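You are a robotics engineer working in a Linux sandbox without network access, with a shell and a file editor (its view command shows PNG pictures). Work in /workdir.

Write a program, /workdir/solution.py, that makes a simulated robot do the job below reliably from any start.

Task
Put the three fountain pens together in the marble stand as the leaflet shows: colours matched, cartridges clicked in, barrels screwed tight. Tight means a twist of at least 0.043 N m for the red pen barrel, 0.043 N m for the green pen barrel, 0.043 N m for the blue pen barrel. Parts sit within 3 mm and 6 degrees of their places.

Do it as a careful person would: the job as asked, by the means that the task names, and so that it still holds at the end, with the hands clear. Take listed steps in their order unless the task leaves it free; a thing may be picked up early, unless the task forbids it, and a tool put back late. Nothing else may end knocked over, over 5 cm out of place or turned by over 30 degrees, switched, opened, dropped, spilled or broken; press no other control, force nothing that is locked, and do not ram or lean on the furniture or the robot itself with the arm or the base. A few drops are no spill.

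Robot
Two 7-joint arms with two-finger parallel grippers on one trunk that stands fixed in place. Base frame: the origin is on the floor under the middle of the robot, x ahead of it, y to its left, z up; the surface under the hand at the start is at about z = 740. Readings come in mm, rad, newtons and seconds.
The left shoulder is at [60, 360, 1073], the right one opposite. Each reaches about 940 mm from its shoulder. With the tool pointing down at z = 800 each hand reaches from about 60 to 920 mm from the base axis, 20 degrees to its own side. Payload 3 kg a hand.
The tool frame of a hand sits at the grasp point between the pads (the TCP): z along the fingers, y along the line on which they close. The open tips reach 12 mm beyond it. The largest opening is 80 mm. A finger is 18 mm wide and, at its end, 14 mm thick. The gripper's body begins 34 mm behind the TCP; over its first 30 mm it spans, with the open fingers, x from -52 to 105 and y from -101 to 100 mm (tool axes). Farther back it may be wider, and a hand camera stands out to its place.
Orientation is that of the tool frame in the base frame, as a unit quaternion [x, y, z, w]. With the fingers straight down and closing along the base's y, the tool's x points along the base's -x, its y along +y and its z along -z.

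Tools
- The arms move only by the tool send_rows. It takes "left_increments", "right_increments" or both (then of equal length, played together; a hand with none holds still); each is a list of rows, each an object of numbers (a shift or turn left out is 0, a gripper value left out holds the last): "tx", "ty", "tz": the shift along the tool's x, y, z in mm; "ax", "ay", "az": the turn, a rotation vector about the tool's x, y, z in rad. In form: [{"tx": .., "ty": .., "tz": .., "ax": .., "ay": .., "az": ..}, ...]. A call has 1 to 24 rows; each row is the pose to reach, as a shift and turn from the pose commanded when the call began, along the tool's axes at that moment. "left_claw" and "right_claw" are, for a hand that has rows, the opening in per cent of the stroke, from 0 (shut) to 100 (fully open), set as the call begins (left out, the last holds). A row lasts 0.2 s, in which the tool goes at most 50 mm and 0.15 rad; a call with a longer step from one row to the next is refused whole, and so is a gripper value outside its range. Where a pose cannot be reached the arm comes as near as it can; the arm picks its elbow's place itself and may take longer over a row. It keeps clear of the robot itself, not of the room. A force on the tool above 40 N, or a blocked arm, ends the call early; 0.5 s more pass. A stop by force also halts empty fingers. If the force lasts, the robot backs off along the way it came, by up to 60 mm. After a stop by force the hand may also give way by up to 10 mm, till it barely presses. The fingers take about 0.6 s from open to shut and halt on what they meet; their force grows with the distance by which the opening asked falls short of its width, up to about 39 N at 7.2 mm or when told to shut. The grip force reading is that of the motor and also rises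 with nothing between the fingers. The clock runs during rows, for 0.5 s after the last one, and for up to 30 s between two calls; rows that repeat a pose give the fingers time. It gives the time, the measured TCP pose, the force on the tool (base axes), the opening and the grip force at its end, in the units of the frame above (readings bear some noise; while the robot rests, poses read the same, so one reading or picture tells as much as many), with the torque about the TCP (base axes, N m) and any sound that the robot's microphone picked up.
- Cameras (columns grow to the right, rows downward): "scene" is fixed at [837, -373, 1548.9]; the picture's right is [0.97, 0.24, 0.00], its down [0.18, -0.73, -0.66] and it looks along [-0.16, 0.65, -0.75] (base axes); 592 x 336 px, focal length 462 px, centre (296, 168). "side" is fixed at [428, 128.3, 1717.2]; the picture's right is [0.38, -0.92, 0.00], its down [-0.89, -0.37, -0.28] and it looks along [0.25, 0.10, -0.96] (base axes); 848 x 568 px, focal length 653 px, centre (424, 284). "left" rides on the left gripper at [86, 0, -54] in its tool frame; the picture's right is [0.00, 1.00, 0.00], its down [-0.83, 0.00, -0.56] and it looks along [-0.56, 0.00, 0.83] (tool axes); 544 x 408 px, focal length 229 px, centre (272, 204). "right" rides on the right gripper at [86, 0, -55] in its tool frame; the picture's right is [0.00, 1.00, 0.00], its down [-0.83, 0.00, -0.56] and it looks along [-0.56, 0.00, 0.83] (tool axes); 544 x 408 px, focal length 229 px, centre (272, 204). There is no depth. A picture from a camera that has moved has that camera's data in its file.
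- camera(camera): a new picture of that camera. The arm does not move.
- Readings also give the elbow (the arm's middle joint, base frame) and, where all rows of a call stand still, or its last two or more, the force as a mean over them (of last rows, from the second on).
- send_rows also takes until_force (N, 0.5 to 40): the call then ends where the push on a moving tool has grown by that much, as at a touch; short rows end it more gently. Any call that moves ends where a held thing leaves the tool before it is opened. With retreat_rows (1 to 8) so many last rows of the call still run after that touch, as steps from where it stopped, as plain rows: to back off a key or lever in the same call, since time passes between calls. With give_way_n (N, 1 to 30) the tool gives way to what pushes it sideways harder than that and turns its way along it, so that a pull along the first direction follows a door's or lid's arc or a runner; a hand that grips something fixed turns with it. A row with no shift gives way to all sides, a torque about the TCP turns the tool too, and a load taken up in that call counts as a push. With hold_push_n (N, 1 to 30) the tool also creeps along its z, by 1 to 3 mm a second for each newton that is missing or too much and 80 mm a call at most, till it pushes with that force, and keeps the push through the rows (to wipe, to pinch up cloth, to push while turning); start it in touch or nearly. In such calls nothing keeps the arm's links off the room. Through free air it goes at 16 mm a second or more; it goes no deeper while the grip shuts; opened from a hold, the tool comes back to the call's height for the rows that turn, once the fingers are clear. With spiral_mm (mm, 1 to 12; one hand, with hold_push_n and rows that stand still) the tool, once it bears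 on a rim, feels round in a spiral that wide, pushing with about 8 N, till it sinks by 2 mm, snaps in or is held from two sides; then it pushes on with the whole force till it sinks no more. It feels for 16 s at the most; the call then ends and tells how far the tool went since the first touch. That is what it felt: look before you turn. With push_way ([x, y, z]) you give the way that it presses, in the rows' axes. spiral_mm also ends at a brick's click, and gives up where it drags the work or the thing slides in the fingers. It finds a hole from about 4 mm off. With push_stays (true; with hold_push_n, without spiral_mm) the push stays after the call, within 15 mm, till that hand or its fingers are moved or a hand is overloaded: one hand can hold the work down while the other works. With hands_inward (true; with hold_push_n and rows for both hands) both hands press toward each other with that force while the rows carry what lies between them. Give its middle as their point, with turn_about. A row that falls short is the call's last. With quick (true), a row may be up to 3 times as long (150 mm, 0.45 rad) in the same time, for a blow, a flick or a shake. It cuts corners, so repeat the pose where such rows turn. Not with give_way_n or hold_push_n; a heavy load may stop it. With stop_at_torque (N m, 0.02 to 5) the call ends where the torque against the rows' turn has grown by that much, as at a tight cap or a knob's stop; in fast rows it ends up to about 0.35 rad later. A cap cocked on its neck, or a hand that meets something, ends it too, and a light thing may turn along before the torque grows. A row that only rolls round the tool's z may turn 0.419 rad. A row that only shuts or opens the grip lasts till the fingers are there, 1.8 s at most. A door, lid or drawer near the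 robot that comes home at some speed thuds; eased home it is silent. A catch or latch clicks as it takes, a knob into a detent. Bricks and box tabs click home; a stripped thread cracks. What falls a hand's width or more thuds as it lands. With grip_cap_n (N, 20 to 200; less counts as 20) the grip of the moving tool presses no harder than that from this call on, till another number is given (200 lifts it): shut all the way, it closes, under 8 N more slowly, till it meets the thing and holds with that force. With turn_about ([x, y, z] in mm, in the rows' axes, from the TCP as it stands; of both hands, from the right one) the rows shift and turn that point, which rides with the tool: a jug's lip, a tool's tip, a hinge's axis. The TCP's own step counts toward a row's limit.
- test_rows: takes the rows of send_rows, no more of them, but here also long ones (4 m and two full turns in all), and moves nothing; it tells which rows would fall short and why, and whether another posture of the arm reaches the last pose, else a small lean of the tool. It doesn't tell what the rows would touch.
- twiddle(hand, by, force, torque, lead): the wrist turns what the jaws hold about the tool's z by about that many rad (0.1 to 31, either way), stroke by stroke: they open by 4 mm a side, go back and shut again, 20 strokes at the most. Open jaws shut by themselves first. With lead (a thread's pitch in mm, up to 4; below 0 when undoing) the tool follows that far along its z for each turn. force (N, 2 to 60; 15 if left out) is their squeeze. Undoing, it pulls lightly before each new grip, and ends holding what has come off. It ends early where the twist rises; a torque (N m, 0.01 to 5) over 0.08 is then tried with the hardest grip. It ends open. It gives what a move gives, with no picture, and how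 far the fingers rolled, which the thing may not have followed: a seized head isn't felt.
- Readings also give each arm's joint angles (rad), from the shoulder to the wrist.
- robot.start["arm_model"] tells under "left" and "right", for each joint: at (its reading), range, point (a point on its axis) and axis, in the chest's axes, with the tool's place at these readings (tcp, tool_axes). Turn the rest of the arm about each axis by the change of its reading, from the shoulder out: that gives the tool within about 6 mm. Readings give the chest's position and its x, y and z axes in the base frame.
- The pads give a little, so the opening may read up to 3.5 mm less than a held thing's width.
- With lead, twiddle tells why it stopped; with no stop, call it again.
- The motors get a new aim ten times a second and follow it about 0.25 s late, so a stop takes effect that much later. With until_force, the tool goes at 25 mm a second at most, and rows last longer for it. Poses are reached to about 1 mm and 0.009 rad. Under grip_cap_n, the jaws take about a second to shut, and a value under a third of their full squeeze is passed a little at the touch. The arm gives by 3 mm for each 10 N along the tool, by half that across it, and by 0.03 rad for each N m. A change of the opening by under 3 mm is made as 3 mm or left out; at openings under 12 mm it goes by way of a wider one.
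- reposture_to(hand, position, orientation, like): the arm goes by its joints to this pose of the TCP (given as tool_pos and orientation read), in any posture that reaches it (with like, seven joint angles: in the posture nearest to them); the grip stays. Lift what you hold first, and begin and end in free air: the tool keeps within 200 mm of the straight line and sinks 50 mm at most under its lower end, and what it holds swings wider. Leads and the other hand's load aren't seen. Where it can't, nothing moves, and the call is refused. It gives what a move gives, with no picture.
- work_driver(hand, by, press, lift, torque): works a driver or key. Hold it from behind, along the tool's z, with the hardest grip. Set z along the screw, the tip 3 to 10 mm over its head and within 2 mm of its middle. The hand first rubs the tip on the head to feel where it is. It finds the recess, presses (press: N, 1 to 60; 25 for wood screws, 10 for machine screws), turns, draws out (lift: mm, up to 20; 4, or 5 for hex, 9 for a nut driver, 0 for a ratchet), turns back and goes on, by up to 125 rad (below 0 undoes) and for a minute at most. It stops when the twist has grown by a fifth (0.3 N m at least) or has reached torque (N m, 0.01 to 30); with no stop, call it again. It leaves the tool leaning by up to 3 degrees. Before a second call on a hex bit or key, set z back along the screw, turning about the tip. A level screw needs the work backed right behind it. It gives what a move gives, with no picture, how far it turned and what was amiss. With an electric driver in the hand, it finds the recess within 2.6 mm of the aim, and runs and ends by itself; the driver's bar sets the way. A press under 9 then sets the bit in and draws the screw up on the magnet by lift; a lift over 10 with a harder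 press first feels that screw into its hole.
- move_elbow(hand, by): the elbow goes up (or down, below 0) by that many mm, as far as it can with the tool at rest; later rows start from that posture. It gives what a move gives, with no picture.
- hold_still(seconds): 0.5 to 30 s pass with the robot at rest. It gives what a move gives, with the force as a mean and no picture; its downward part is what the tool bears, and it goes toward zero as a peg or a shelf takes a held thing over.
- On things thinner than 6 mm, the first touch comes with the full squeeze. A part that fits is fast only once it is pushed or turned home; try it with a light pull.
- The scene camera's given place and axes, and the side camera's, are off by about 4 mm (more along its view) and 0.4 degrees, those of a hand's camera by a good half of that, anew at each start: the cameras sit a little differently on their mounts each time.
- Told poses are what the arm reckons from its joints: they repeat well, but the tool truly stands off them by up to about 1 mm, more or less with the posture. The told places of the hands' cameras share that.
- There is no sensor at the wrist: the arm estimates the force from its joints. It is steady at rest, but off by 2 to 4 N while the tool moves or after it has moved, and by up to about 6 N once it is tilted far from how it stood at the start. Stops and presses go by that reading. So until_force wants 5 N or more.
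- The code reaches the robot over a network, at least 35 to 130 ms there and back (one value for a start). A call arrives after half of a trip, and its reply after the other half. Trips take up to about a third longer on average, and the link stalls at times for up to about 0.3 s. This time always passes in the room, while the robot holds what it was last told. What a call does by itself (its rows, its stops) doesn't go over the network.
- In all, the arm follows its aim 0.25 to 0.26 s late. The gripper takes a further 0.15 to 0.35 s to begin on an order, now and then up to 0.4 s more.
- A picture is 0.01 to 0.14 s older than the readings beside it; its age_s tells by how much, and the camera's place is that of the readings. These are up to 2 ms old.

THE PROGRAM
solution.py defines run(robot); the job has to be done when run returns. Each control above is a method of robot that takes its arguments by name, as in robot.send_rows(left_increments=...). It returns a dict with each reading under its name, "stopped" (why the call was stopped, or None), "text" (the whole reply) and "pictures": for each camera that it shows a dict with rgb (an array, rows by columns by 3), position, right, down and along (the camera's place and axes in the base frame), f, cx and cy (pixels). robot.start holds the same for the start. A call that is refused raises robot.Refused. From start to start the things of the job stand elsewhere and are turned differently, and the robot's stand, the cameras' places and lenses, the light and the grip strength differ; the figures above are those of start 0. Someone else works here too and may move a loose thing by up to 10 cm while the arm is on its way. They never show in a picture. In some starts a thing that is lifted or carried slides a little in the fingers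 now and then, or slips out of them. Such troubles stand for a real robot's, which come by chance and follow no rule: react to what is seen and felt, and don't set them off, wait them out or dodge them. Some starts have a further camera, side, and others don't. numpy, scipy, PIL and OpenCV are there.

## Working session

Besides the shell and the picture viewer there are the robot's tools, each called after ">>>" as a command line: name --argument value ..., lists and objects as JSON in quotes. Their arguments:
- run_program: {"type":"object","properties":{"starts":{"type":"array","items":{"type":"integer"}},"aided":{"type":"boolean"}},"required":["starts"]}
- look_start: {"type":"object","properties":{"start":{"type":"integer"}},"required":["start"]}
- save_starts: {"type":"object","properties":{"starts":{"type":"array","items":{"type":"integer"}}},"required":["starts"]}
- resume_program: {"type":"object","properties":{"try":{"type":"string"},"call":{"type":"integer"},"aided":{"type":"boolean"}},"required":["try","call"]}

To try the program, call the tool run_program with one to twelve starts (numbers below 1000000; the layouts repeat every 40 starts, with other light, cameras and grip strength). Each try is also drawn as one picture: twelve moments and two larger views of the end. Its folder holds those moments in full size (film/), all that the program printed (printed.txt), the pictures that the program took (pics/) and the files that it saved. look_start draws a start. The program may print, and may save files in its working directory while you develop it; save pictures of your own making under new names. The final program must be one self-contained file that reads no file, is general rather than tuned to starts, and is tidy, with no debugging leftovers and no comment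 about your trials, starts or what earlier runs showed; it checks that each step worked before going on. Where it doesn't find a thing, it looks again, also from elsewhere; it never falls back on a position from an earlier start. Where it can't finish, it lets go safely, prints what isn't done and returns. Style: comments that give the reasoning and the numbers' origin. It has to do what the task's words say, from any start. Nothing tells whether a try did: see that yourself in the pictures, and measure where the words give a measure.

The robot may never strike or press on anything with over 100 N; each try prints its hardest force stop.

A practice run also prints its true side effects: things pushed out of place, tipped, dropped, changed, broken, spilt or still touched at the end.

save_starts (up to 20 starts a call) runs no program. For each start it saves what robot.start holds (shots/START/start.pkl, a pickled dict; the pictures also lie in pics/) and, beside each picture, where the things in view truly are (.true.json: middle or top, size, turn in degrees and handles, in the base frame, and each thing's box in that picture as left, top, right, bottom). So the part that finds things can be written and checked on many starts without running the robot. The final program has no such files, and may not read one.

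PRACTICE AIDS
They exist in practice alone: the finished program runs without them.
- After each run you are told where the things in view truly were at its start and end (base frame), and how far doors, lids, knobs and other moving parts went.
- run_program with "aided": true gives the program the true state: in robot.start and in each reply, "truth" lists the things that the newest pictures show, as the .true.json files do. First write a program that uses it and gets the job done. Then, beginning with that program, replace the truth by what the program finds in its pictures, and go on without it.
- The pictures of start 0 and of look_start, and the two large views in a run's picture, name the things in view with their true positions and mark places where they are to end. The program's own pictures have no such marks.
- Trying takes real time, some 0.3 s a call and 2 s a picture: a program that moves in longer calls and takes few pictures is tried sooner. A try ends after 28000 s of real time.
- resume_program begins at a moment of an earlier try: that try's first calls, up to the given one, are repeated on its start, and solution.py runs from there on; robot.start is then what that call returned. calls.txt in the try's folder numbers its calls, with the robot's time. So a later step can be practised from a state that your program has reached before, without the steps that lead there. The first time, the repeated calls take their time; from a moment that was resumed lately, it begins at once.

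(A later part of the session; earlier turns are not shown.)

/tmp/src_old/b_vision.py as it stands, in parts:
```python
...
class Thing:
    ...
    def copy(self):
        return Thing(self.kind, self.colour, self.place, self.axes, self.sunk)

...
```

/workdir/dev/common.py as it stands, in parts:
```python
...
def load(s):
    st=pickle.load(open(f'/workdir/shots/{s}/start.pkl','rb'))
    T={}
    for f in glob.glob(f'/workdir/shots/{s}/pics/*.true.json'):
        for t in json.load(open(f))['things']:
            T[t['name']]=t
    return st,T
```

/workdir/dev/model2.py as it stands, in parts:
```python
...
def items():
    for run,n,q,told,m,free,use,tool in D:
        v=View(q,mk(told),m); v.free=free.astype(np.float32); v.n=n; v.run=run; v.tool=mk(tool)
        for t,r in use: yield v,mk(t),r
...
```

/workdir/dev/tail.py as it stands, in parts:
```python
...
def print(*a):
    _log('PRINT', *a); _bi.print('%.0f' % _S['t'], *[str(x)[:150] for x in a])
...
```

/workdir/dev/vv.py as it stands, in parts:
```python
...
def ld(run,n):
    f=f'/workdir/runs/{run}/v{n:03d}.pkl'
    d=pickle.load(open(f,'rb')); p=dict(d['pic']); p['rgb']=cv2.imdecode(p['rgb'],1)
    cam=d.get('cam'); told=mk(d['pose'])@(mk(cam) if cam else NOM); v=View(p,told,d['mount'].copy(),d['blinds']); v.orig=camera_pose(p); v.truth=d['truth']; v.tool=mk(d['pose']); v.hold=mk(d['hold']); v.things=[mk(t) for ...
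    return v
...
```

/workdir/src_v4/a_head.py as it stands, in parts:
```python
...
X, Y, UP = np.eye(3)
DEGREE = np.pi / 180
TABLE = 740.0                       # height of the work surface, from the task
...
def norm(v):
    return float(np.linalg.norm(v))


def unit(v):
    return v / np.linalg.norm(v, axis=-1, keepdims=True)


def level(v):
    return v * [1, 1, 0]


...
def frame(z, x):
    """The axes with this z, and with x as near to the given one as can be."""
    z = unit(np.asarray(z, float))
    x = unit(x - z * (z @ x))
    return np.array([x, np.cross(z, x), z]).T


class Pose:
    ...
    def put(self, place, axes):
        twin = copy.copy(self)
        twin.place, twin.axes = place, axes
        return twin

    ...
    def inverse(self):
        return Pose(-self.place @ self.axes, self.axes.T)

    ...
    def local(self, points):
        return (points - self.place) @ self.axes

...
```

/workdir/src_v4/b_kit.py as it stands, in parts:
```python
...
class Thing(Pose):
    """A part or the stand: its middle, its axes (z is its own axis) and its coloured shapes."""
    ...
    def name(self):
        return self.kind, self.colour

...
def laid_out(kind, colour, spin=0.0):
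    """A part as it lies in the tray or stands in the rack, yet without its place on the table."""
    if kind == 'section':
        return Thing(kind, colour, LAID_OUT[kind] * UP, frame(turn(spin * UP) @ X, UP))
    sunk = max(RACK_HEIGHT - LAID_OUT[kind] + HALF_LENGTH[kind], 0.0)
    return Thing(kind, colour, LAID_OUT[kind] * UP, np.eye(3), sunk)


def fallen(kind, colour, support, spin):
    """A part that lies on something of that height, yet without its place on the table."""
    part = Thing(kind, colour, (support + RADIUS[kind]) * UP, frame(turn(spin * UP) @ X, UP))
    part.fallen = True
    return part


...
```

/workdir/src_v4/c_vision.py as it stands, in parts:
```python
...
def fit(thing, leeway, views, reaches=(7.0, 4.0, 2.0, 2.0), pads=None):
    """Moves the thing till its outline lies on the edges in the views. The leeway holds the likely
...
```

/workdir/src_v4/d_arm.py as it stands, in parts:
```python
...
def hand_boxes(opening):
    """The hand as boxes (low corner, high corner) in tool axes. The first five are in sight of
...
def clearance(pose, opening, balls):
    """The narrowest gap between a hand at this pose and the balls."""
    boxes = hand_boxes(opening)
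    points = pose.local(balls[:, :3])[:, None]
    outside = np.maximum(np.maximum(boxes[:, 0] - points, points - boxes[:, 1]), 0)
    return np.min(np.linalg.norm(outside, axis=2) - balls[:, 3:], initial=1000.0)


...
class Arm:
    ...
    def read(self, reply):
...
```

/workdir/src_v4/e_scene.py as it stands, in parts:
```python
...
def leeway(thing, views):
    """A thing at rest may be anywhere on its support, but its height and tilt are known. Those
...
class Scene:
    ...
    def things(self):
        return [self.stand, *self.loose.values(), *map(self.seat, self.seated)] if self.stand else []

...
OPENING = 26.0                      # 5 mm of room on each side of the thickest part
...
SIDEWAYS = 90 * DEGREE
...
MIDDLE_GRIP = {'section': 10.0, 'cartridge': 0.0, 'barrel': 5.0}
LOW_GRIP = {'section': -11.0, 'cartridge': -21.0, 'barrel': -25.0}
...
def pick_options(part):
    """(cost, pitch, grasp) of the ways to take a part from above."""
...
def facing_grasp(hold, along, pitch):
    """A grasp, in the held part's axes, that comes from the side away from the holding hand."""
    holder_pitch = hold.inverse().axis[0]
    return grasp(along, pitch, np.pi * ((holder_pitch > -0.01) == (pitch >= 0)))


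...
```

```bash
cd /workdir; ls runs/033 runs/033/* | head -40; cat dev/vv.py; cat dev/ed.py; ls dev
```

```text
import sys,glob,pickle,time
exec(''.join(open('/workdir/src/'+f).read() for f in ('a_head.py','b_kit.py','c_vision.py','d_arm.py','e_scene.py')))
np.set_printoptions(suppress=True,precision=2,linewidth=200)
def mk(d):
    if not d: return None
    t=Thing.__new__(Thing) if 'kind' in d else Pose.__new__(Pose); t.__dict__.update(d); return t
NOM=Pose([85.65,0,-54.6],np.array([[0,1,0],[-.8269,0,-.5624],[-.5624,0,.8269]]).T)
def ld(run,n):
    f=f'/workdir/runs/{run}/v{n:03d}.pkl'
    d=pickle.load(open(f,'rb')); p=dict(d['pic']); p['rgb']=cv2.imdecode(p['rgb'],1)
    cam=d.get('cam'); told=mk(d['pose'])@(mk(cam) if cam else NOM); v=View(p,told,d['mount'].copy(),d['blinds']); v.orig=camera_pose(p); v.truth=d['truth']; v.tool=mk(d['pose']); v.hold=mk(d['hold']); v.things=[mk(t) for t in d['things']]; [t.__dict__.setdefault('fallen',False) for t in v.things]; v.opening=d['opening']; v.hand=d['hand']; v.n=n
    return v
def draw(view,things,sc=3,crop=None,edges=True):
    im=cv2.resize(view.rgb[...,::-1].astype(np.uint8),None,fx=sc,fy=sc,interpolation=cv2.INTER_CUBIC)
    for t in things:
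        e=Edges(t,view,2.0)
        eye=t.local(view.pose().place)
        for c,o,pr in t.shapes():
            for p in view.project(t.place+(outline(pr,eye-o,1.0)[0]+o)@t.axes.T):
                if abs(p).max()<2000: cv2.circle(im,tuple((p*sc).astype(int).tolist()),1,(255,255,0),-1)
        if edges:
          for p in e.found: cv2.circle(im,tuple((p*sc).astype(int).tolist()),1,(0,255,255),-1)
    if crop: im=im[crop[1]*sc:crop[3]*sc,crop[0]*sc:crop[2]*sc].copy()
    cv2.putText(im,'v%d'%view.n,(4,16),0,0.5,(0,255,255),1)
    return im
def grid(ims,cols,out='/workdir/dev/m.png'):
    h=max(i.shape[0] for i in ims); w=max(i.shape[1] for i in ims)
    ims=[cv2.copyMakeBorder(i,0,h-i.shape[0],0,w-i.shape[1],0) for i in ims]
    while len(ims)%cols: ims.append(np.zeros_like(ims[0]))
    cv2.imwrite(out,np.vstack([np.hstack(ims[i:i+cols]) for i in range(0,len(ims),cols)]))
def allthings(v): return v.things+([v.tool@v.hold] if v.hold else [])
if __name__=='__main__':
    run=sys.argv[1]; cols=int(sys.argv[2]); sc=int(sys.argv[3]); crop=list(map(int,sys.argv[4].split(',')))
    V=[ld(run,int(n)) for n in sys.argv[5:]]
    grid([draw(v,allthings(v),sc,crop) for v in V],cols)
def sub(f,a,b):
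    f='/workdir/'+f; s=open(f).read(); assert s.count(a)==1,(f,a[:80],s.count(a)); open(f,'w').write(s.replace(a,b))
def cut(f,a,b,new):
    f='/workdir/'+f; s=open(f).read(); assert s.count(a)==1,(f,a,s.count(a)); i=s.index(a); j=s.index(b,i+1) if b else len(s); open(f,'w').write(s[:i]+new+s[j:])
a.png
build.sh
cal.pkl
cal2.py
cal3.py
cal4.py
cal5.py
cal6.py
cal7.py
cal8.py
cal9.py
calev.py
chk.py
col.py
common.py
data.py
ed.py
ev.py
gap.py
hold.py
hold2.py
ins.py
kin.py
lay.py
lay2.py
lib0.py
m.png
m0.png
m1.png
model.py
model2.py
model3.py
mont.py
ortho.py
padfit.py
rel.py
s1.txt
s2.txt
shape.py
shape2.py
sim.py
sim_all.txt
slides.py
t.py
t.txt
tail.py
tw.py
vt.py
vv.py
watch.py
x1.pyls: cannot access 'runs/033': No such file or directory
ls: cannot access 'runs/033/*': No such file or directory
```

```bash
cd /workdir; ls runs | tail -30; ls runs/033* | head -30
```

```text
020_start25
020_start3
020_start4
020_start6
020_start7
020_start9
021_start3
022_start3
023_start3
024_start3
025_start3
026_start3
027_start3
028_start3
029_start3
030_start3
031_start3
032_start23
033_start1007
033_start1009
033_start1015
033_start1016
033_start1017
033_start1018
033_start1019
033_start1020
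033_start1021
033_start1022
033_start1023
033_start1035
runs/033_start1007:
calls.txt
errs.txt
film
film.png
log.txt
pics
printed.txt
solution.py
v001.pkl
v002.pkl
v003.pkl
v004.pkl
v005.pkl
v006.pkl
v007.pkl
v008.pkl
v009.pkl
v010.pkl
v011.pkl
v012.pkl
v013.pkl
v014.pkl
v015.pkl
v016.pkl
v017.pkl
v018.pkl
v019.pkl
v020.pkl
v021.pkl
```

```bash
cd /workdir; grep -n -v '#[0-9]*       [lr] ' runs/033_start1016/log.txt | cut -c1-210 | head -90
```

```text
1:   0.0 #0 survey
4:   9.3 #3    look left v1
6:  11.4 #5    look left v2
9:  15.6 #8    look left v3
10:  15.6 #8 calibrate left hand
12:  19.9 #10    look left v4
14:  22.4 #12    look left v5
16:  24.9 #14    look left v6
17:  24.9 #14   mount [-0.  -1.3  1.2] [-2.6 -1.1 -0.5]
18:  24.9 #14   have stand@[765.2 138.9 762.2]/[ -0.  -0. 100.] 
19:  24.9 #14   have red barrel@[616.2 -61.5 804.7]/[ -0.  -0. 100.] 
20:  24.9 #14   have green barrel@[634.4  37.6 804.7]/[  0.  -0. 100.] 
21:  24.9 #14   have blue barrel@[624.8 -11.7 804.7]/[ -0.  -0. 100.] 
22:  24.9 #14   have red cartridge@[576.1  -2.3 774.7]/[ -0.  -0. 100.] 
23:  24.9 #14   have green cartridge@[566.9 -50.8 774.7]/[ -0.   0. 100.] 
24:  24.9 #14   have blue cartridge@[585.3  47.  774.7]/[ -0.  -0. 100.] 
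25:  24.9 #14   have red section@[698.7 296.3 761. ]/[87. 49.  0.] 
26:  24.9 #14   have green section@[644.6 381.5 761. ]/[86. 51.  0.] 
27:  24.9 #14   have blue section@[671.3 339.  761. ]/[84. 54. -0.] 
28:  24.9 #14 pick [section, red]
29:  24.9 #14   -> plan_fetch [left hand, [ 3.4 -0.  10. ] z[-100.    0.   -0.] x[   0.   -0. -100.]] 1.2s
32:  37.1 #17    look left v7
33:  37.1 #17   confirm OK red section@[699.6 296.8 761.1]/[86. 52.  0.] moved [0.9 0.5 0.1] a 0.83 l 0.95 
35:  41.6 #19    look left v8
36:  41.6 #19   confirm OK red section@[699.2 296.4 761.4]/[86. 52.  0.] moved [-0.4 -0.4  0.4] a 0.61 l 0.90 
39:  44.5 #21   took red section@[ 9.9 -0.   3.9]/[-100.    0.   -0.]
41:  46.2 #22 hand_over left hand [[-11.00, 1.57], [-13.00, 1.57], [-15.00, 1.57], [10.00, 1.57]..6]
42:  46.2 #22   -> plan_meeting [ 601.3   83.7 1018.9] z[-34. -94.  -0.] x[   0.    0. -100.] 1.1s
52:  65.9 #31   took red section@[-11.1  -0.    3.3]/[-100.    0.    0.]
55:  68.0 #33 hand_over right hand [[16.10, 0.00], [18.10, 0.00], [30.00, 0.00], [32.00, 0.00]..7]
56:  68.0 #33   -> plan_meeting [598.9  76.9 998.1] z[34. 94. -0.] x[  -0.   -0. -100.] 1.1s
64:  79.9 #40   took red section@[-0.2  0.  19.9]/[  -0.   -0. -100.]
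67:  82.0 #42 insert left hand [794.7 200.1 816.5] z[   0.    0. -100.] x[-100.    0.   -0.]
73:  91.7 #48    look left v9
74:  91.7 #48   hold red section@[ 0.2 -0.  19.8]/[  -1.    0. -100.] agree 0.89 
75:  91.7 #48   mouth [795.2 199.7 801.9] off [0. 0. 5.]
77:  94.9 #50    look left v10
78:  94.9 #50   hold red section@[ 0.2 -0.  19.8]/[  -1.    0. -100.] agree 0.85 
79:  94.9 #50   mouth [794.9 200.1 802.2] off [0. 0. 5.]
81: 100.2 #51 let_go left hand [section, red]
84: 102.3 #54    look left v11
85: 102.3 #54   confirm OK red section@[795.  199.9 797.1]/[  0.  -1. 100.] moved [ 0.  -0.   0.3] a 0.38 l 0.97 
86: 102.3 #54 pick [section, green]
87: 102.3 #54   -> plan_fetch [left hand, [ 5.1 -0.   7.7] z[-91.   0.  41.] x[-41.   0. -91.]] 1.4s
91: 110.7 #58    look left v12
92: 110.7 #58   confirm OK green section@[646.2 382.  761.2]/[85. 53.  0.] moved [1.6 0.5 0.2] a 0.90 l 1.00 
94: 116.1 #60    look left v13
95: 116.1 #60   confirm OK green section@[642.8 379.6 762. ]/[85. 52.  0.] moved [-3.4 -2.3  0.8] a 0.60 l 0.88 
98: 118.9 #62   took green section@[8.9 0.  1.7]/[-92.   0.  40.]
100: 120.7 #63 hand_over left hand [[-11.00, 1.57], [-13.00, 1.57], [-15.00, 1.57], [10.00, 1.57]..6]
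101: 120.7 #63 PRINT there is no room for a second hand on the green section
106: 124.7 #67 survey
109: 127.8 #70    look left v14
111: 129.9 #72    look left v15
114: 134.1 #75    look left v16
115: 134.1 #75   have stand@[765.1 139.3 762.6]/[ -0.   0. 100.] 
116: 134.1 #75   have red barrel@[616.  -60.5 805.1]/[ -0.   0. 100.] 
117: 134.1 #75   have green barrel@[634.6  37.7 805.1]/[ -0.  -0. 100.] 
118: 134.1 #75   have blue barrel@[624.6 -11.1 805.1]/[ -0.   0. 100.] 
119: 134.1 #75   have red cartridge@[576.1  -1.5 775.1]/[ -0.  -0. 100.] 
120: 134.1 #75   have green cartridge@[566.8 -49.4 775.1]/[ -0.   0. 100.] 
121: 134.1 #75   have blue cartridge@[585.1  47.2 775.1]/[ -0.  -0. 100.] 
122: 134.1 #75   have blue section@[671.7 339.2 761.4]/[85. 53.  0.] 
123: 134.1 #75   have red section@[794.8 200.5 797.1]/[  0.   0. 100.] 
124: 134.1 #75 hand_over left hand [[-11.00, 1.57], [-13.00, 1.57], [-15.00, 1.57], [10.00, 1.57]..6]
125: 134.1 #75 PRINT there is no room for a second hand on the green section
130: 142.3 #79 survey
132: 144.4 #81    look left v17
134: 146.6 #83    look left v18
137: 150.7 #86    look left v19
138: 150.7 #86   have stand@[765.5 139.2 762. ]/[ -0.   0. 100.] 
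139: 150.7 #86   have red barrel@[616.3 -61.6 804.5]/[ -0.  -0. 100.] 
140: 150.7 #86   have green barrel@[634.5  37.5 804.5]/[  0.  -0. 100.] 
141: 150.7 #86   have blue barrel@[624.8 -11.8 804.5]/[  0.   0. 100.] 
142: 150.7 #86   have red cartridge@[576.4  -2.6 774.5]/[ -0.   0. 100.] 
143: 150.7 #86   have green cartridge@[566.8 -50.2 774.5]/[  0.   0. 100.] 
144: 150.7 #86   have blue cartridge@[585.4  46.7 774.5]/[ -0.   0. 100.] 
145: 150.7 #86   have blue section@[672.8 339.5 760.8]/[86. 51.  0.] 
146: 150.7 #86   have red section@[795.2 200.3 796.5]/[  0.   0. 100.] 
147: 150.7 #86 hand_over left hand [[-11.00, 1.57], [-13.00, 1.57], [-15.00, 1.57], [10.00, 1.57]..6]
148: 150.7 #86 PRINT there is no room for a second hand on the green section
153: 158.8 #90 survey
155: 160.9 #92    look left v20
157: 163.0 #94    look left v21
160: 167.2 #97    look left v22
161: 167.2 #97   have stand@[765.6 139.3 762. ]/[ -0.  -0. 100.] 
162: 167.2 #97   have red barrel@[616.4 -60.4 804.5]/[ -0.  -0. 100.] 
163: 167.2 #97   have green barrel@[634.5  37.7 804.5]/[ -0.  -0. 100.] 
164: 167.2 #97   have blue barrel@[625.1 -11.3 804.5]/[ -0.   0. 100.] 
165: 167.2 #97   have red cartridge@[576.6  -1.7 774.5]/[ -0.  -0. 100.] 
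```

```bash
cd /workdir/dev; python3 vv.py 033_start1016 2 3 150,110,400,330 7 8 12 13
```

```text
(no output)
```

View /workdir/dev/m.png

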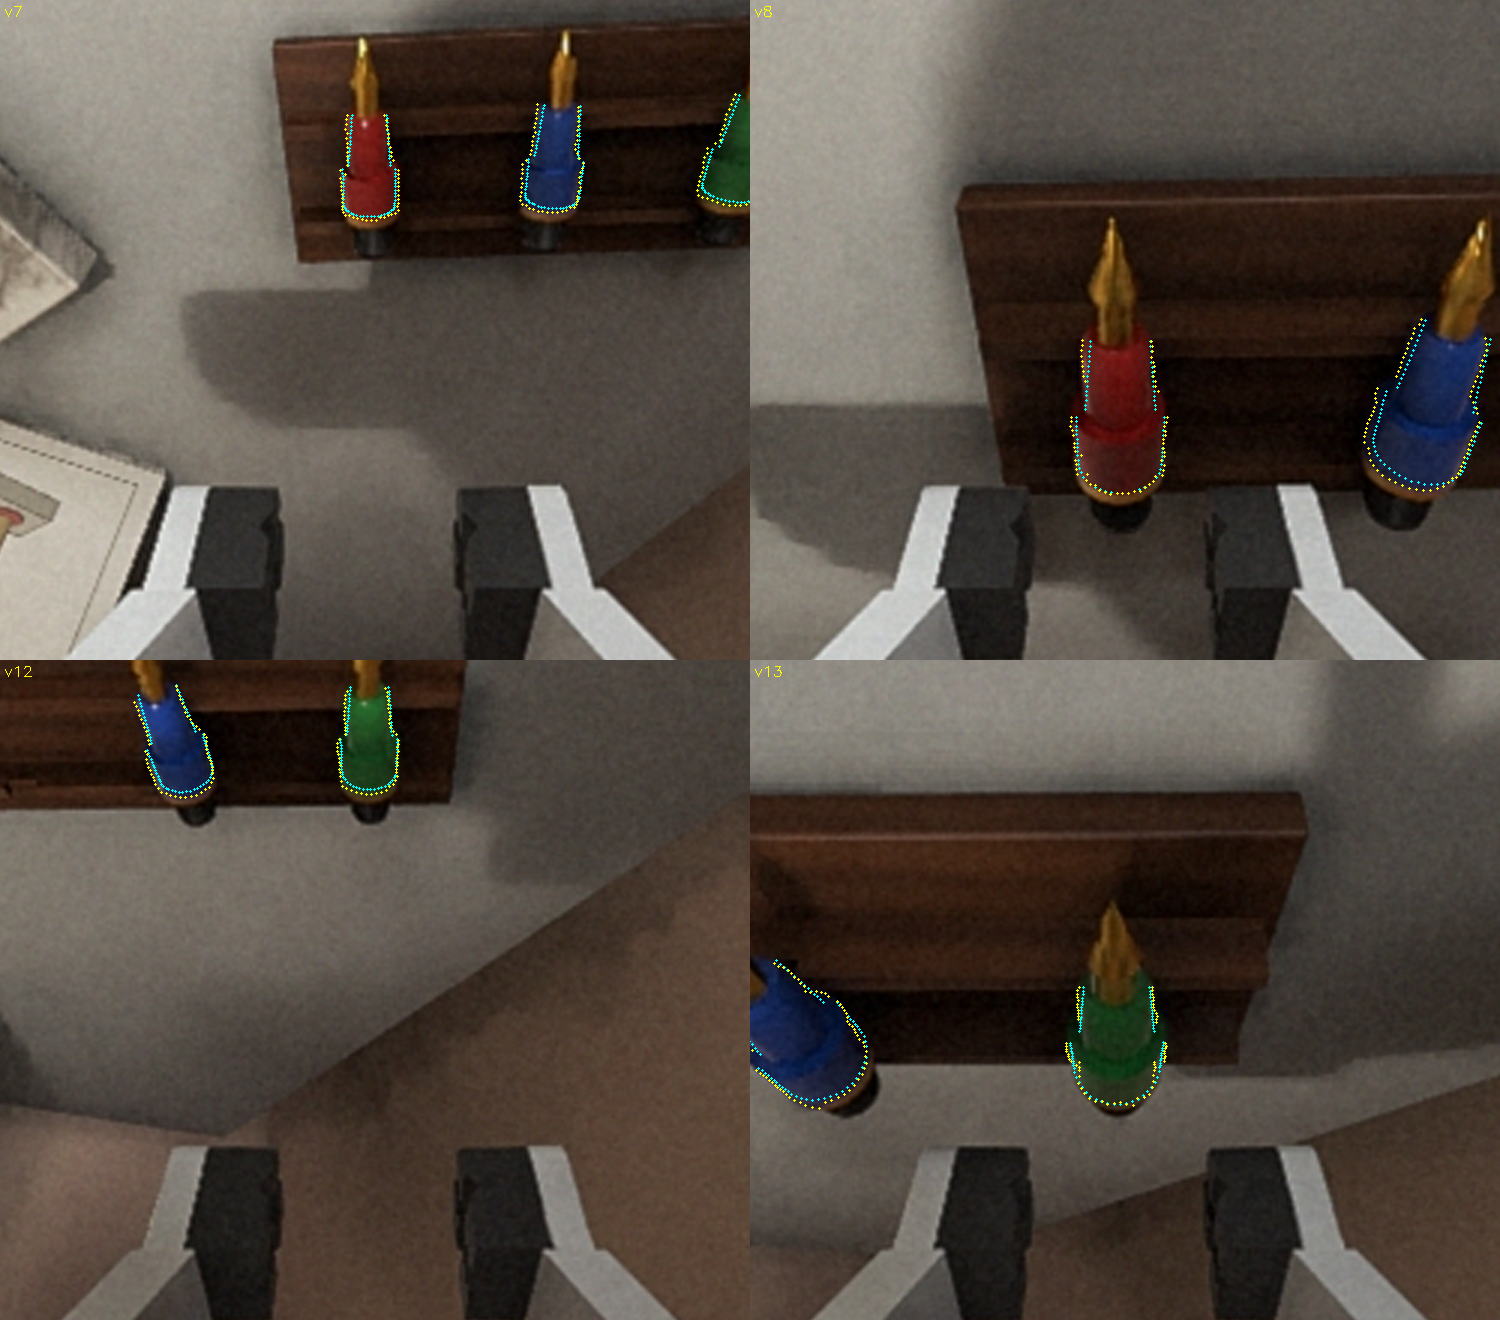

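```bash
cd /workdir/dev; cat > ho.py <<'E'
from vv import *
class G: pass
def chain(kind,way,width):
    g=G(); g.opening=width
    part=Thing(kind,'red',np.zeros(3),np.eye(3))
    hold=way.inverse()@part
    axis=unit(hold.axis*[1,0,1]); g.hold=hold.put(hold.place*[1,0,1],frame(axis,np.cross(Y,axis)))
    return g
for kind,part,w in (('section',laid_out('section','red'),13.5),('section',fallen('section','red',TABLE,0),13.5),('cartridge',fallen('cartridge','red',TABLE,0),6),('barrel',fallen('barrel','red',TABLE,0),14)):
    print(kind,part.fallen)
    for c,p,way in pick_options(part):
        if abs(way.axes[1,0])>1e-6 or abs(way.axes[1,2])>1e-6: continue
        g=chain(kind,way,w)
        out=[]
        grid=np.array(list(itertools.product(np.linspace(0,1,7),repeat=3)))
        pts=np.vstack([lo+grid*(hi-lo) for lo,hi in hand_boxes(w)]); balls=np.column_stack([pts,np.zeros(len(pts))])
        for dp in (0,-20,20,-40,40):
            out.append(' '.join('%4.1f'%clearance(g.hold@facing_grasp(g.hold,LOW_GRIP[kind]-m,SIDEWAYS+dp*DEGREE),OPENING,balls) for m in (0,2,4)))
        print('%5.0f depth %.1f |'%(p/DEGREE, -way.local(MIDDLE_GRIP[kind]*UP)[2]*-1),' | '.join(out))
E
python3 ho.py
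```

```text
section False
   42 depth 7.8 |  2.9  4.9  6.9 |  3.5  5.3  7.2 |  0.8  2.7  4.6 |  1.4  2.9  4.4 |  1.7  3.3  4.6
   48 depth 7.3 |  2.2  4.2  6.2 |  2.4  4.3  6.1 |  0.6  2.5  4.4 |  1.0  2.3  3.6 |  0.5  1.8  3.3
   54 depth 6.8 |  1.7  3.7  5.7 |  1.4  3.3  5.1 |  0.6  2.5  4.4 |  0.0  1.4  2.9 |  0.0  0.4  2.3
   60 depth 6.2 |  1.3  3.3  5.3 |  0.5  2.4  4.3 |  0.9  2.7  4.6 |  0.0  0.1  1.5 |  0.0  0.8  2.3
   66 depth 5.6 |  1.2  3.2  5.2 |  0.0  1.7  3.6 |  1.3  3.2  5.1 |  0.0  0.0  0.3 |  0.0  1.3  3.3
   72 depth 4.9 |  1.3  3.3  5.3 |  0.0  1.2  3.1 |  1.7  3.6  5.5 |  0.0  0.0  0.0 |  0.0  1.5  3.2
   78 depth 4.2 |  1.6  3.6  5.6 |  0.0  0.8  2.7 |  1.5  3.5  5.5 |  0.0  0.0  0.0 |  0.3  1.8  3.7
   84 depth 3.4 |  2.2  4.2  6.2 |  0.0  0.8  1.6 |  1.4  3.3  5.2 |  0.0  0.0  0.0 |  0.3  1.9  3.7
   90 depth 3.4 |  3.0  5.0  7.0 |  0.0  0.5  1.6 |  1.2  2.8  4.7 |  0.0  0.0  0.0 |  1.0  2.2  3.9
   96 depth 3.4 |  2.0  4.0  5.5 |  0.0  0.3  2.2 |  0.1  2.0  4.0 |  0.0  0.0  0.0 |  0.1  1.5  3.4
  102 depth 4.2 |  1.0  3.0  4.2 |  0.0  1.1  3.0 |  0.0  1.4  3.4 |  0.0  0.0  0.0 |  0.0  1.2  3.1
  108 depth 4.9 |  0.0  2.0  2.7 |  0.0  1.9  3.8 |  0.0  0.8  2.7 |  0.0  0.0  0.0 |  0.0  0.0  0.0
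  114 depth 5.6 |  0.0  0.9  1.4 |  0.0  1.0  2.9 |  0.0  0.4  2.3 |  0.0  0.0  0.0 |  0.0  0.0  0.0
  120 depth 6.2 |  0.0  0.0  0.2 |  0.0  0.0  1.1 |  0.0  0.0  1.1 |  0.0  0.0  0.0 |  0.0  0.0  0.0
  126 depth 6.8 |  0.0  0.0  0.0 |  0.0  0.0  0.0 |  0.0  0.0  0.0 |  0.0  0.0  0.0 |  0.0  0.0  0.0
  132 depth 7.3 |  0.0  0.0  0.0 |  0.0  0.0  0.0 |  0.0  0.0  0.0 |  0.0  0.0  0.0 |  0.0  0.0  0.0
  138 depth 7.8 |  0.0  0.0  0.0 |  0.0  0.0  0.0 |  0.0  0.0  0.0 |  0.0  0.0  0.0 |  0.0  0.0  0.0
  -42 depth 7.8 |  2.9  4.9  6.9 |  3.5  5.3  7.2 |  0.8  2.7  4.6 |  1.4  2.9  4.4 |  1.7  3.3  4.6
  -48 depth 7.3 |  2.2  4.2  6.2 |  2.4  4.3  6.1 |  0.6  2.5  4.4 |  1.0  2.3  3.6 |  0.5  1.8  3.3
  -54 depth 6.8 |  1.7  3.7  5.7 |  1.4  3.3  5.1 |  0.6  2.5  4.4 |  0.0  1.4  2.9 |  0.0  0.4  2.3
  -60 depth 6.2 |  1.3  3.3  5.3 |  0.5  2.4  4.3 |  0.9  2.7  4.6 |  0.0  0.1  1.5 |  0.0  0.8  2.3
  -66 depth 5.6 |  1.2  3.2  5.2 |  0.0  1.7  3.6 |  1.3  3.2  5.1 |  0.0  0.0  0.3 |  0.0  1.3  3.3
  -72 depth 4.9 |  1.3  3.3  5.3 |  0.0  1.2  3.1 |  1.7  3.6  5.5 |  0.0  0.0  0.0 |  0.0  1.5  3.2
  -78 depth 4.2 |  1.6  3.6  5.6 |  0.0  0.8  2.7 |  1.5  3.5  5.5 |  0.0  0.0  0.0 |  0.3  1.8  3.7
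  -84 depth 3.4 |  2.2  4.2  6.2 |  0.0  0.8  1.6 |  1.4  3.3  5.2 |  0.0  0.0  0.0 |  0.3  1.9  3.7
  -90 depth 3.4 |  3.0  5.0  7.0 |  0.0  0.5  1.6 |  1.2  2.8  4.7 |  0.0  0.0  0.0 |  1.0  2.2  3.9
  -96 depth 3.4 |  2.0  4.0  5.5 |  0.0  0.3  2.2 |  0.1  2.0  4.0 |  0.0  0.0  0.0 |  0.1  1.5  3.4
 -102 depth 4.2 |  1.0  3.0  4.2 |  0.0  1.1  3.0 |  0.0  1.4  3.4 |  0.0  0.0  0.0 |  0.0  1.2  3.1
 -108 depth 4.9 |  0.0  2.0  2.7 |  0.0  1.9  3.8 |  0.0  0.8  2.7 |  0.0  0.0  0.0 |  0.0  0.8  2.8
 -114 depth 5.6 |  0.0  0.9  1.4 |  0.0  1.0  2.9 |  0.0  0.4  2.3 |  0.0  0.0  0.0 |  0.0  0.5  2.5
 -120 depth 6.2 |  0.0  0.0  0.2 |  0.0  0.0  1.1 |  0.0  0.0  1.1 |  0.0  0.0  0.0 |  0.0  0.6  2.1
 -126 depth 6.8 |  0.0  0.0  0.0 |  0.0  0.0  0.0 |  0.0  0.0  0.0 |  0.0  0.0  0.0 |  0.0  0.0  1.0
 -132 depth 7.3 |  0.0  0.0  0.0 |  0.0  0.0  0.0 |  0.0  0.0  0.0 |  0.0  0.0  0.0 |  0.0  0.0  0.0
 -138 depth 7.8 |  0.0  0.0  0.0 |  0.0  0.0  0.0 |  0.0  0.0  0.0 |  0.0  0.0  0.0 |  0.0  0.0  0.0
section True
   60 depth 9.7 |  3.1  5.1  7.1 |  3.2  5.1  6.9 |  1.5  3.3  5.2 |  1.8  3.4  4.9 |  1.1  2.4  4.0
   66 depth 8.9 |  2.5  4.5  6.5 |  2.1  4.0  5.9 |  1.5  3.4  5.3 |  0.3  1.9  3.4 |  0.0  1.1  3.1
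   72 depth 8.1 |  2.2  4.2  6.2 |  1.2  3.1  5.0 |  1.7  3.6  5.5 |  0.0  0.5  2.1 |  0.2  1.7  3.3
   78 depth 7.3 |  2.2  4.2  6.2 |  0.6  2.5  4.4 |  1.5  3.4  5.4 |  0.0  0.0  0.9 |  0.0  1.6  3.6
   84 depth 6.4 |  2.5  4.5  6.5 |  0.2  2.1  4.0 |  1.6  3.5  5.3 |  0.0  0.0  0.0 |  0.7  2.2  3.9
   90 depth 5.5 |  3.0  5.0  7.0 |  0.1  1.9  2.9 |  0.7  2.6  4.6 |  0.0  0.0  0.0 |  0.0  1.6  3.6
   96 depth 6.4 |  2.1  4.1  6.1 |  0.6  2.5  3.3 |  0.3  2.2  4.1 |  0.0  0.0  0.0 |  0.0  1.4  3.4
  102 depth 7.3 |  1.1  3.1  5.1 |  1.2  2.6  3.7 |  0.0  1.7  3.6 |  0.0  0.0  0.0 |  0.0  1.2  3.2
  108 depth 8.1 |  0.1  2.1  3.8 |  1.6  2.8  4.1 |  0.0  1.2  3.0 |  0.0  0.0  0.0 |  0.0  0.0  0.0
  114 depth 8.9 |  0.0  1.1  2.3 |  0.7  1.8  2.9 |  0.0  0.7  2.0 |  0.0  0.0  0.0 |  0.0  0.0  0.0
  120 depth 9.7 |  0.0  0.0  0.8 |  0.0  1.0  0.8 |  0.0  0.2  1.0 |  0.0  0.0  0.0 |  0.0  0.0  0.0
  -60 depth 9.7 |  3.1  5.1  7.1 |  3.2  5.1  6.9 |  1.5  3.3  5.2 |  1.8  3.4  4.9 |  1.1  2.4  4.0
  -66 depth 8.9 |  2.5  4.5  6.5 |  2.1  4.0  5.9 |  1.5  3.4  5.3 |  0.3  1.9  3.4 |  0.0  1.1  3.1
  -72 depth 8.1 |  2.2  4.2  6.2 |  1.2  3.1  5.0 |  1.7  3.6  5.5 |  0.0  0.5  2.1 |  0.2  1.7  3.3
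  -78 depth 7.3 |  2.2  4.2  6.2 |  0.6  2.5  4.4 |  1.5  3.4  5.4 |  0.0  0.0  0.9 |  0.0  1.6  3.6
  -84 depth 6.4 |  2.5  4.5  6.5 |  0.2  2.1  4.0 |  1.6  3.5  5.3 |  0.0  0.0  0.0 |  0.7  2.2  3.9
  -90 depth 5.5 |  3.0  5.0  7.0 |  0.1  1.9  2.9 |  0.7  2.6  4.6 |  0.0  0.0  0.0 |  0.0  1.6  3.6
  -96 depth 6.4 |  2.1  4.1  6.1 |  0.6  2.5  3.3 |  0.3  2.2  4.1 |  0.0  0.0  0.0 |  0.0  1.4  3.4
 -102 depth 7.3 |  1.1  3.1  5.1 |  1.2  2.6  3.7 |  0.0  1.7  3.6 |  0.0  0.0  0.0 |  0.0  1.2  3.2
 -108 depth 8.1 |  0.1  2.1  3.8 |  1.6  2.8  4.1 |  0.0  1.2  3.0 |  0.0  0.0  0.0 |  0.0  1.0  3.0
 -114 depth 8.9 |  0.0  1.1  2.3 |  0.7  1.8  2.9 |  0.0  0.7  2.0 |  0.0  0.0  0.0 |  0.0  0.9  2.7
 -120 depth 9.7 |  0.0  0.0  0.8 |  0.0  1.0  0.8 |  0.0  0.2  1.0 |  0.0  0.0  0.0 |  0.0  0.7  2.0
cartridge True
   84 depth 10.4 |  2.9  4.9  6.9 |  2.0  3.8  5.7 |  1.5  3.4  5.3 |  0.0  1.2  2.8 |  0.5  2.0  3.7
   90 depth 9.5 |  3.0  5.0  7.0 |  1.4  3.3  5.2 |  0.6  2.6  4.6 |  0.0  0.1  1.2 |  0.0  1.6  3.6
   96 depth 10.4 |  2.1  4.1  6.1 |  1.6  3.5  5.4 |  0.1  2.1  4.1 |  0.0  0.3  1.1 |  0.0  1.4  3.4
  -84 depth 10.4 |  2.9  4.9  6.9 |  2.0  3.8  5.7 |  1.5  3.4  5.3 |  0.0  1.2  2.8 |  0.5  2.0  3.7
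  -90 depth 9.5 |  3.0  5.0  7.0 |  1.4  3.3  5.2 |  0.6  2.6  4.6 |  0.0  0.1  1.2 |  0.0  1.6  3.6
  -96 depth 10.4 |  2.1  4.1  6.1 |  1.6  3.5  5.4 |  0.1  2.1  4.1 |  0.0  0.3  1.1 |  0.0  1.4  3.4
barrel True
   60 depth 9.7 | 12.1 14.1 16.1 | 11.6 13.5 15.4 | 10.0 11.9 13.9 |  7.4  8.3  8.0 |  8.8 10.8 12.7
   66 depth 8.9 | 11.5 13.5 15.5 | 10.6 12.4 14.1 | 10.0 11.9 13.8 |  5.8  7.3  8.0 |  8.1 10.1 12.1
   72 depth 8.1 | 11.2 13.2 15.2 |  9.7 11.2 12.7 | 10.3 12.2 14.1 |  4.4  5.9  7.5 |  8.0 10.0 11.9
   78 depth 7.3 | 11.2 13.2 15.2 |  8.5 10.0 11.6 | 10.4 12.3 14.2 |  3.2  4.7  6.3 |  8.6 10.4 12.3
   84 depth 6.4 | 11.5 13.5 15.5 |  7.4  9.1 10.9 | 10.1 12.1 14.0 |  2.2  3.7  5.3 |  8.6 10.6 12.6
   90 depth 5.5 | 12.0 14.0 16.0 |  7.0  8.9 10.8 |  9.6 11.6 13.6 |  1.4  2.9  4.5 |  8.6 10.6 12.6
   96 depth 6.4 | 11.0 12.7 14.4 |  7.6  9.5 11.4 |  9.1 11.1 13.1 |  1.9  3.4  5.0 |  8.4 10.4 12.4
  102 depth 7.3 |  9.4 11.0 12.7 |  8.1 10.0 11.9 |  8.2 10.1 12.1 |  2.3  3.8  5.4 |  8.2 10.1 11.8
  108 depth 8.1 |  7.6  9.2 10.8 |  8.6 10.4 12.3 |  7.1  9.1 11.0 |  2.7  4.2  5.7 |  0.0  0.0  0.9
  114 depth 8.9 |  5.8  7.2  8.9 |  7.4  9.3 11.0 |  6.0  7.9  9.6 |  3.0  4.5  6.0 |  0.0  0.0  0.0
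  120 depth 9.7 |  3.8  5.2  6.9 |  5.4  6.9  8.6 |  4.8  6.4  7.1 |  3.2  4.7  6.3 |  0.0  0.0  0.0
  -60 depth 9.7 | 12.1 14.1 16.1 | 11.6 13.5 15.4 | 10.0 11.9 13.9 |  7.4  8.3  8.0 |  8.8 10.8 12.7
  -66 depth 8.9 | 11.5 13.5 15.5 | 10.6 12.4 14.1 | 10.0 11.9 13.8 |  5.8  7.3  8.0 |  8.1 10.1 12.1
  -72 depth 8.1 | 11.2 13.2 15.2 |  9.7 11.2 12.7 | 10.3 12.2 14.1 |  4.4  5.9  7.5 |  8.0 10.0 11.9
  -78 depth 7.3 | 11.2 13.2 15.2 |  8.5 10.0 11.6 | 10.4 12.3 14.2 |  3.2  4.7  6.3 |  8.6 10.4 12.3
  -84 depth 6.4 | 11.5 13.5 15.5 |  7.4  9.1 10.9 | 10.1 12.1 14.0 |  2.2  3.7  5.3 |  8.6 10.6 12.6
  -90 depth 5.5 | 12.0 14.0 16.0 |  7.0  8.9 10.8 |  9.6 11.6 13.6 |  1.4  2.9  4.5 |  8.6 10.6 12.6
  -96 depth 6.4 | 11.0 12.7 14.4 |  7.6  9.5 11.4 |  9.1 11.1 13.1 |  1.9  3.4  5.0 |  8.4 10.4 12.4
 -102 depth 7.3 |  9.4 11.0 12.7 |  8.1 10.0 11.9 |  8.2 10.1 12.1 |  2.3  3.8  5.4 |  8.2 10.1 12.0
 -108 depth 8.1 |  7.6  9.2 10.8 |  8.6 10.4 12.3 |  7.1  9.1 11.0 |  2.7  4.2  5.7 |  7.5  9.4 11.3
 -114 depth 8.9 |  5.8  7.2  8.9 |  7.4  9.3 11.0 |  6.0  7.9  9.6 |  3.0  4.5  6.0 |  6.7  8.6 10.5
 -120 depth 9.7 |  3.8  5.2  6.9 |  5.4  6.9  8.6 |  4.8  6.5  7.7 |  3.2  4.7  6.3 |  5.9  7.8  9.3
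```

```bash
cd /workdir/dev; cat cal7.py; cat hold2.py; cat common.py; ls -d ../runs/02* ../runs/03* | tr '\n' ' '
```

```text
from vv import *
from common import load
import re,os
N={'section': 'nib section', 'cartridge': 'ink cartridge', 'barrel': 'pen barrel'}
dummy=Thing('barrel','red',[0,0,5000],np.eye(3))
def calib(run):
    S,_=load(int(run.split('start')[1])); out={}
    L=open(f'/workdir/runs/{run}/log.txt').read().split('\n'); cal={}
    for i,l in enumerate(L):
        if '  mount' in l:
            V=[ld(run,int(x)) for x in re.findall(r'look \w+ v(\d+)','\n'.join(L[:i]))[-3:]]; cal[V[0].hand]=V
    for h in ('left','right'):
        m=np.zeros(6)
        tool=Pose(S[h+'_tool_pos'],Rotation.from_quat(S[h+'_orientation']).as_matrix())
        cam=tool.inverse()@camera_pose(S['pictures'][h])
        sv=View(S['pictures'][h],tool@cam,m); pads=Pads(tool,S[h+'_grip_width'],sv); pads.guess_mount()
        if h in cal:
            V=cal[h]
            for v in V: v.mount=m; v.told=v.tool@cam
            fit(V[0].things[0],leeway(V[0].things[0],V),V,pads=pads)
        else: fit(dummy,np.ones(6),[sv],(5.,3.,2.),pads)
        out[h]=(cam,m)
    return out
def views(run):
    C=calib(run)
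    for f in sorted(glob.glob(f'/workdir/runs/{run}/v*.pkl'))[6:]:
        v=ld(run,int(f[-7:-4])); cam,v.mount=C[v.hand]; v.told=v.tool@cam; yield v
from cal7 import *
R={}; G=([.7,.3,.7,.005,.01],[1,.3,1.5,.005,.01],[1,.3,1.5,.005,.03],[1,.3,2,.005,.1])
for run in sys.argv[1:]:
    run=os.path.basename(run)
    for v in views(run):
        if not v.hold or not (v.tool@v.hold).stands: continue
        st=confirm(v.things[0],[v]); h=v.tool@v.hold; x=v.truth.get(f'{h.colour} {N[h.kind]}'); xs=v.truth.get('marble pen stand')
        if not st or not x or not xs: continue
        F=frame(UP,v.tool.axes[:,0]); half=HALF_LENGTH[h.kind]; off=level(st.place-xs['centre'])+(st.place[2]-RING_HEIGHT)*UP
        row=[]
        for g in G:
            s=fit(h,np.array(g+[FIXED]),[v],reaches=(12.,7.,4.,2.,2.))
            row.append([*((s.at(-half)-(x['centre']+off-half*h.axis))@F),(s.axis-h.axis)@F[:,0]*57.3,agreement(s,[v])])
        if x["tilt"]>2 or abs(row[2][3])>2.5: (v.n%4==0) and print(run,v.n,h,'tilt',x['tilt'],np.array(row)[:,3],(h.place-x['centre']-off)@F)
        else: R.setdefault(h.kind,[]).append(row); R.setdefault(h.kind+' prior',[]).append([(h.place-x['centre']-off)@F])
for k,r in R.items(): print(k,len(r)); print(np.hstack([np.mean(r,0),np.std(r,0)]))
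import json,glob,pickle,numpy as np,cv2
def load(s):
    st=pickle.load(open(f'/workdir/shots/{s}/start.pkl','rb'))
    T={}
    for f in glob.glob(f'/workdir/shots/{s}/pics/*.true.json'):
        for t in json.load(open(f))['things']:
            T[t['name']]=t
    return st,T
../runs/020_start0 ../runs/020_start1 ../runs/020_start12 ../runs/020_start23 ../runs/020_start25 ../runs/020_start3 ../runs/020_start4 ../runs/020_start6 ../runs/020_start7 ../runs/020_start9 ../runs/021_start3 ../runs/022_start3 ../runs/023_start3 ../runs/024_start3 ../runs/025_start3 ../runs/026_start3 ../runs/027_start3 ../runs/028_start3 ../runs/029_start3 ../runs/030_start3 ../runs/031_start3 ../runs/032_start23 ../runs/033_start1007 ../runs/033_start1009 ../runs/033_start1015 ../runs/033_start1016 ../runs/033_start1017 ../runs/033_start1018 ../runs/033_start1019 ../runs/033_start1020 ../runs/033_start1021 ../runs/033_start1022 ../runs/033_start1023 ../runs/033_start1035 
```

```bash
cd /workdir/dev; cat > pk.py <<'E'
from vv import *
from common import load
import re,os
N={'section': 'nib section', 'cartridge': 'ink cartridge', 'barrel': 'pen barrel'}
R={}
for run in sys.argv[1:]:
    run=os.path.basename(run); S,T=load(int(run.split('start')[1])%40)
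    L=open(f'/workdir/runs/{run}/log.txt').read()
    seen=set()
    for m in re.finditer(r' pick \[(\w+), (\w+)\](.*?)took',L,re.S):
        ns=re.findall(r'look \w+ v(\d+)',m[3]); name=(m[1],m[2])
        if name in seen or 'PRINT' in m[3] or len(ns)<2: continue
        seen.add(name)
        a,b=[ld(run,int(n)) for n in ns[-2:]]; b.mount=a.mount
        p=[t for t in a.things if t.name==name][0]; x=T.get(f'{name[1]} {N[name[0]]}')
        if not x: continue
        st=a.things[0]; off=level(st.place-T['marble pen stand']['centre'])
        if norm(off)>8: off=0*off
        true=level(np.array(x['centre']))+off
        F=frame(UP,level(b.tool.axes[:,0]))
        lw=leeway(p,[a]); lw2=lw.copy(); lw2[0 if not p.stands else 2]=0.3
        f1=fit(p,lw,[a]); f1.place[2]=p.place[2]
        r=[f1,fit(f1,lw,[b]),fit(f1,lw2,[b]),fit(f1,lw,[a,b]),fit(f1,lw2,[a,b])]
        e=[((level(t.place)-true)@F)[:2] for t in [p]+r]
        R.setdefault(name[0],[]).append(e)
        if np.abs(e[2]).max()>2: print(run,name,ns[-2:],np.array(e)[:,0], 'lean %.0f'%(np.arccos(-b.tool.axis[2])/DEGREE))
for k,r in R.items(): print(k,len(r)); print(np.hstack([np.mean(r,0),np.std(r,0),np.abs(r).max(0)]))
E
python3 pk.py ../runs/033*
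```

```text
033_start1007 ('section', 'green') ['15', '16'] [-2.92 -3.05 -2.11 -2.14 -2.2  -2.23] lean 48
033_start1007 ('barrel', 'green') ['49', '50'] [ 0.03 -0.26 -0.04 -0.05 -0.14 -0.16] lean 12
033_start1009 ('section', 'green') ['27', '28'] [-0.61  1.1   2.29  2.09  1.45  1.67] lean 15
033_start1009 ('section', 'blue') ['32', '33'] [-0.89  1.    2.07  1.94  1.17  1.49] lean 0
033_start1009 ('cartridge', 'blue') ['50', '51'] [0.95 1.71 3.55 3.52 3.27 3.25] lean 12
033_start1009 ('barrel', 'red') ['55', '56'] [0.67 1.8  2.13 2.18 1.9  1.92] lean 24
033_start1016 ('section', 'green') ['12', '13'] [ 1.59 -0.01  2.78  3.45  0.56  0.12] lean 24
033_start1022 ('section', 'green') ['12', '13'] [-0.31 -1.9  -2.26 -2.06 -2.   -1.99] lean 16
033_start1022 ('cartridge', 'blue') ['32', '33'] [ 0.27 -0.64 -2.21 -2.19 -1.51 -1.49] lean 12
033_start1023 ('section', 'red') ['17', '18'] [-2.43 -0.36  0.25 -0.07 -0.08 -0.25] lean 0
section 36
[[-0.64 -0.05  1.16  1.16  2.99  3.93]
 [-0.6   0.61  0.86  0.65  3.05  2.38]
 [-0.25  0.69  1.19  0.65  2.78  2.7 ]
 [-0.38  0.69  1.18  0.66  3.45  2.64]
 [-0.41  0.67  0.88  0.62  2.2   2.6 ]
 [-0.54  0.68  0.88  0.62  2.23  2.6 ]]
cartridge 35
[[-0.29 -0.07  0.7   0.61  1.99  1.76]
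 [-0.1   0.19  0.85  0.56  1.76  1.43]
 [-0.11  0.11  1.08  0.53  3.55  1.42]
 [-0.15  0.1   1.07  0.53  3.52  1.43]
 [-0.05  0.13  0.96  0.51  3.27  1.23]
 [-0.08  0.13  0.95  0.51  3.25  1.24]]
barrel 35
[[-0.15 -0.08  0.92  0.89  2.14  2.6 ]
 [-0.02 -0.13  0.86  0.71  1.82  2.73]
 [ 0.29 -0.13  0.89  0.73  2.13  2.49]
 [ 0.26 -0.13  0.88  0.73  2.18  2.48]
 [ 0.17 -0.14  0.88  0.72  1.9   2.56]
 [ 0.14 -0.14  0.86  0.72  1.92  2.56]]
```

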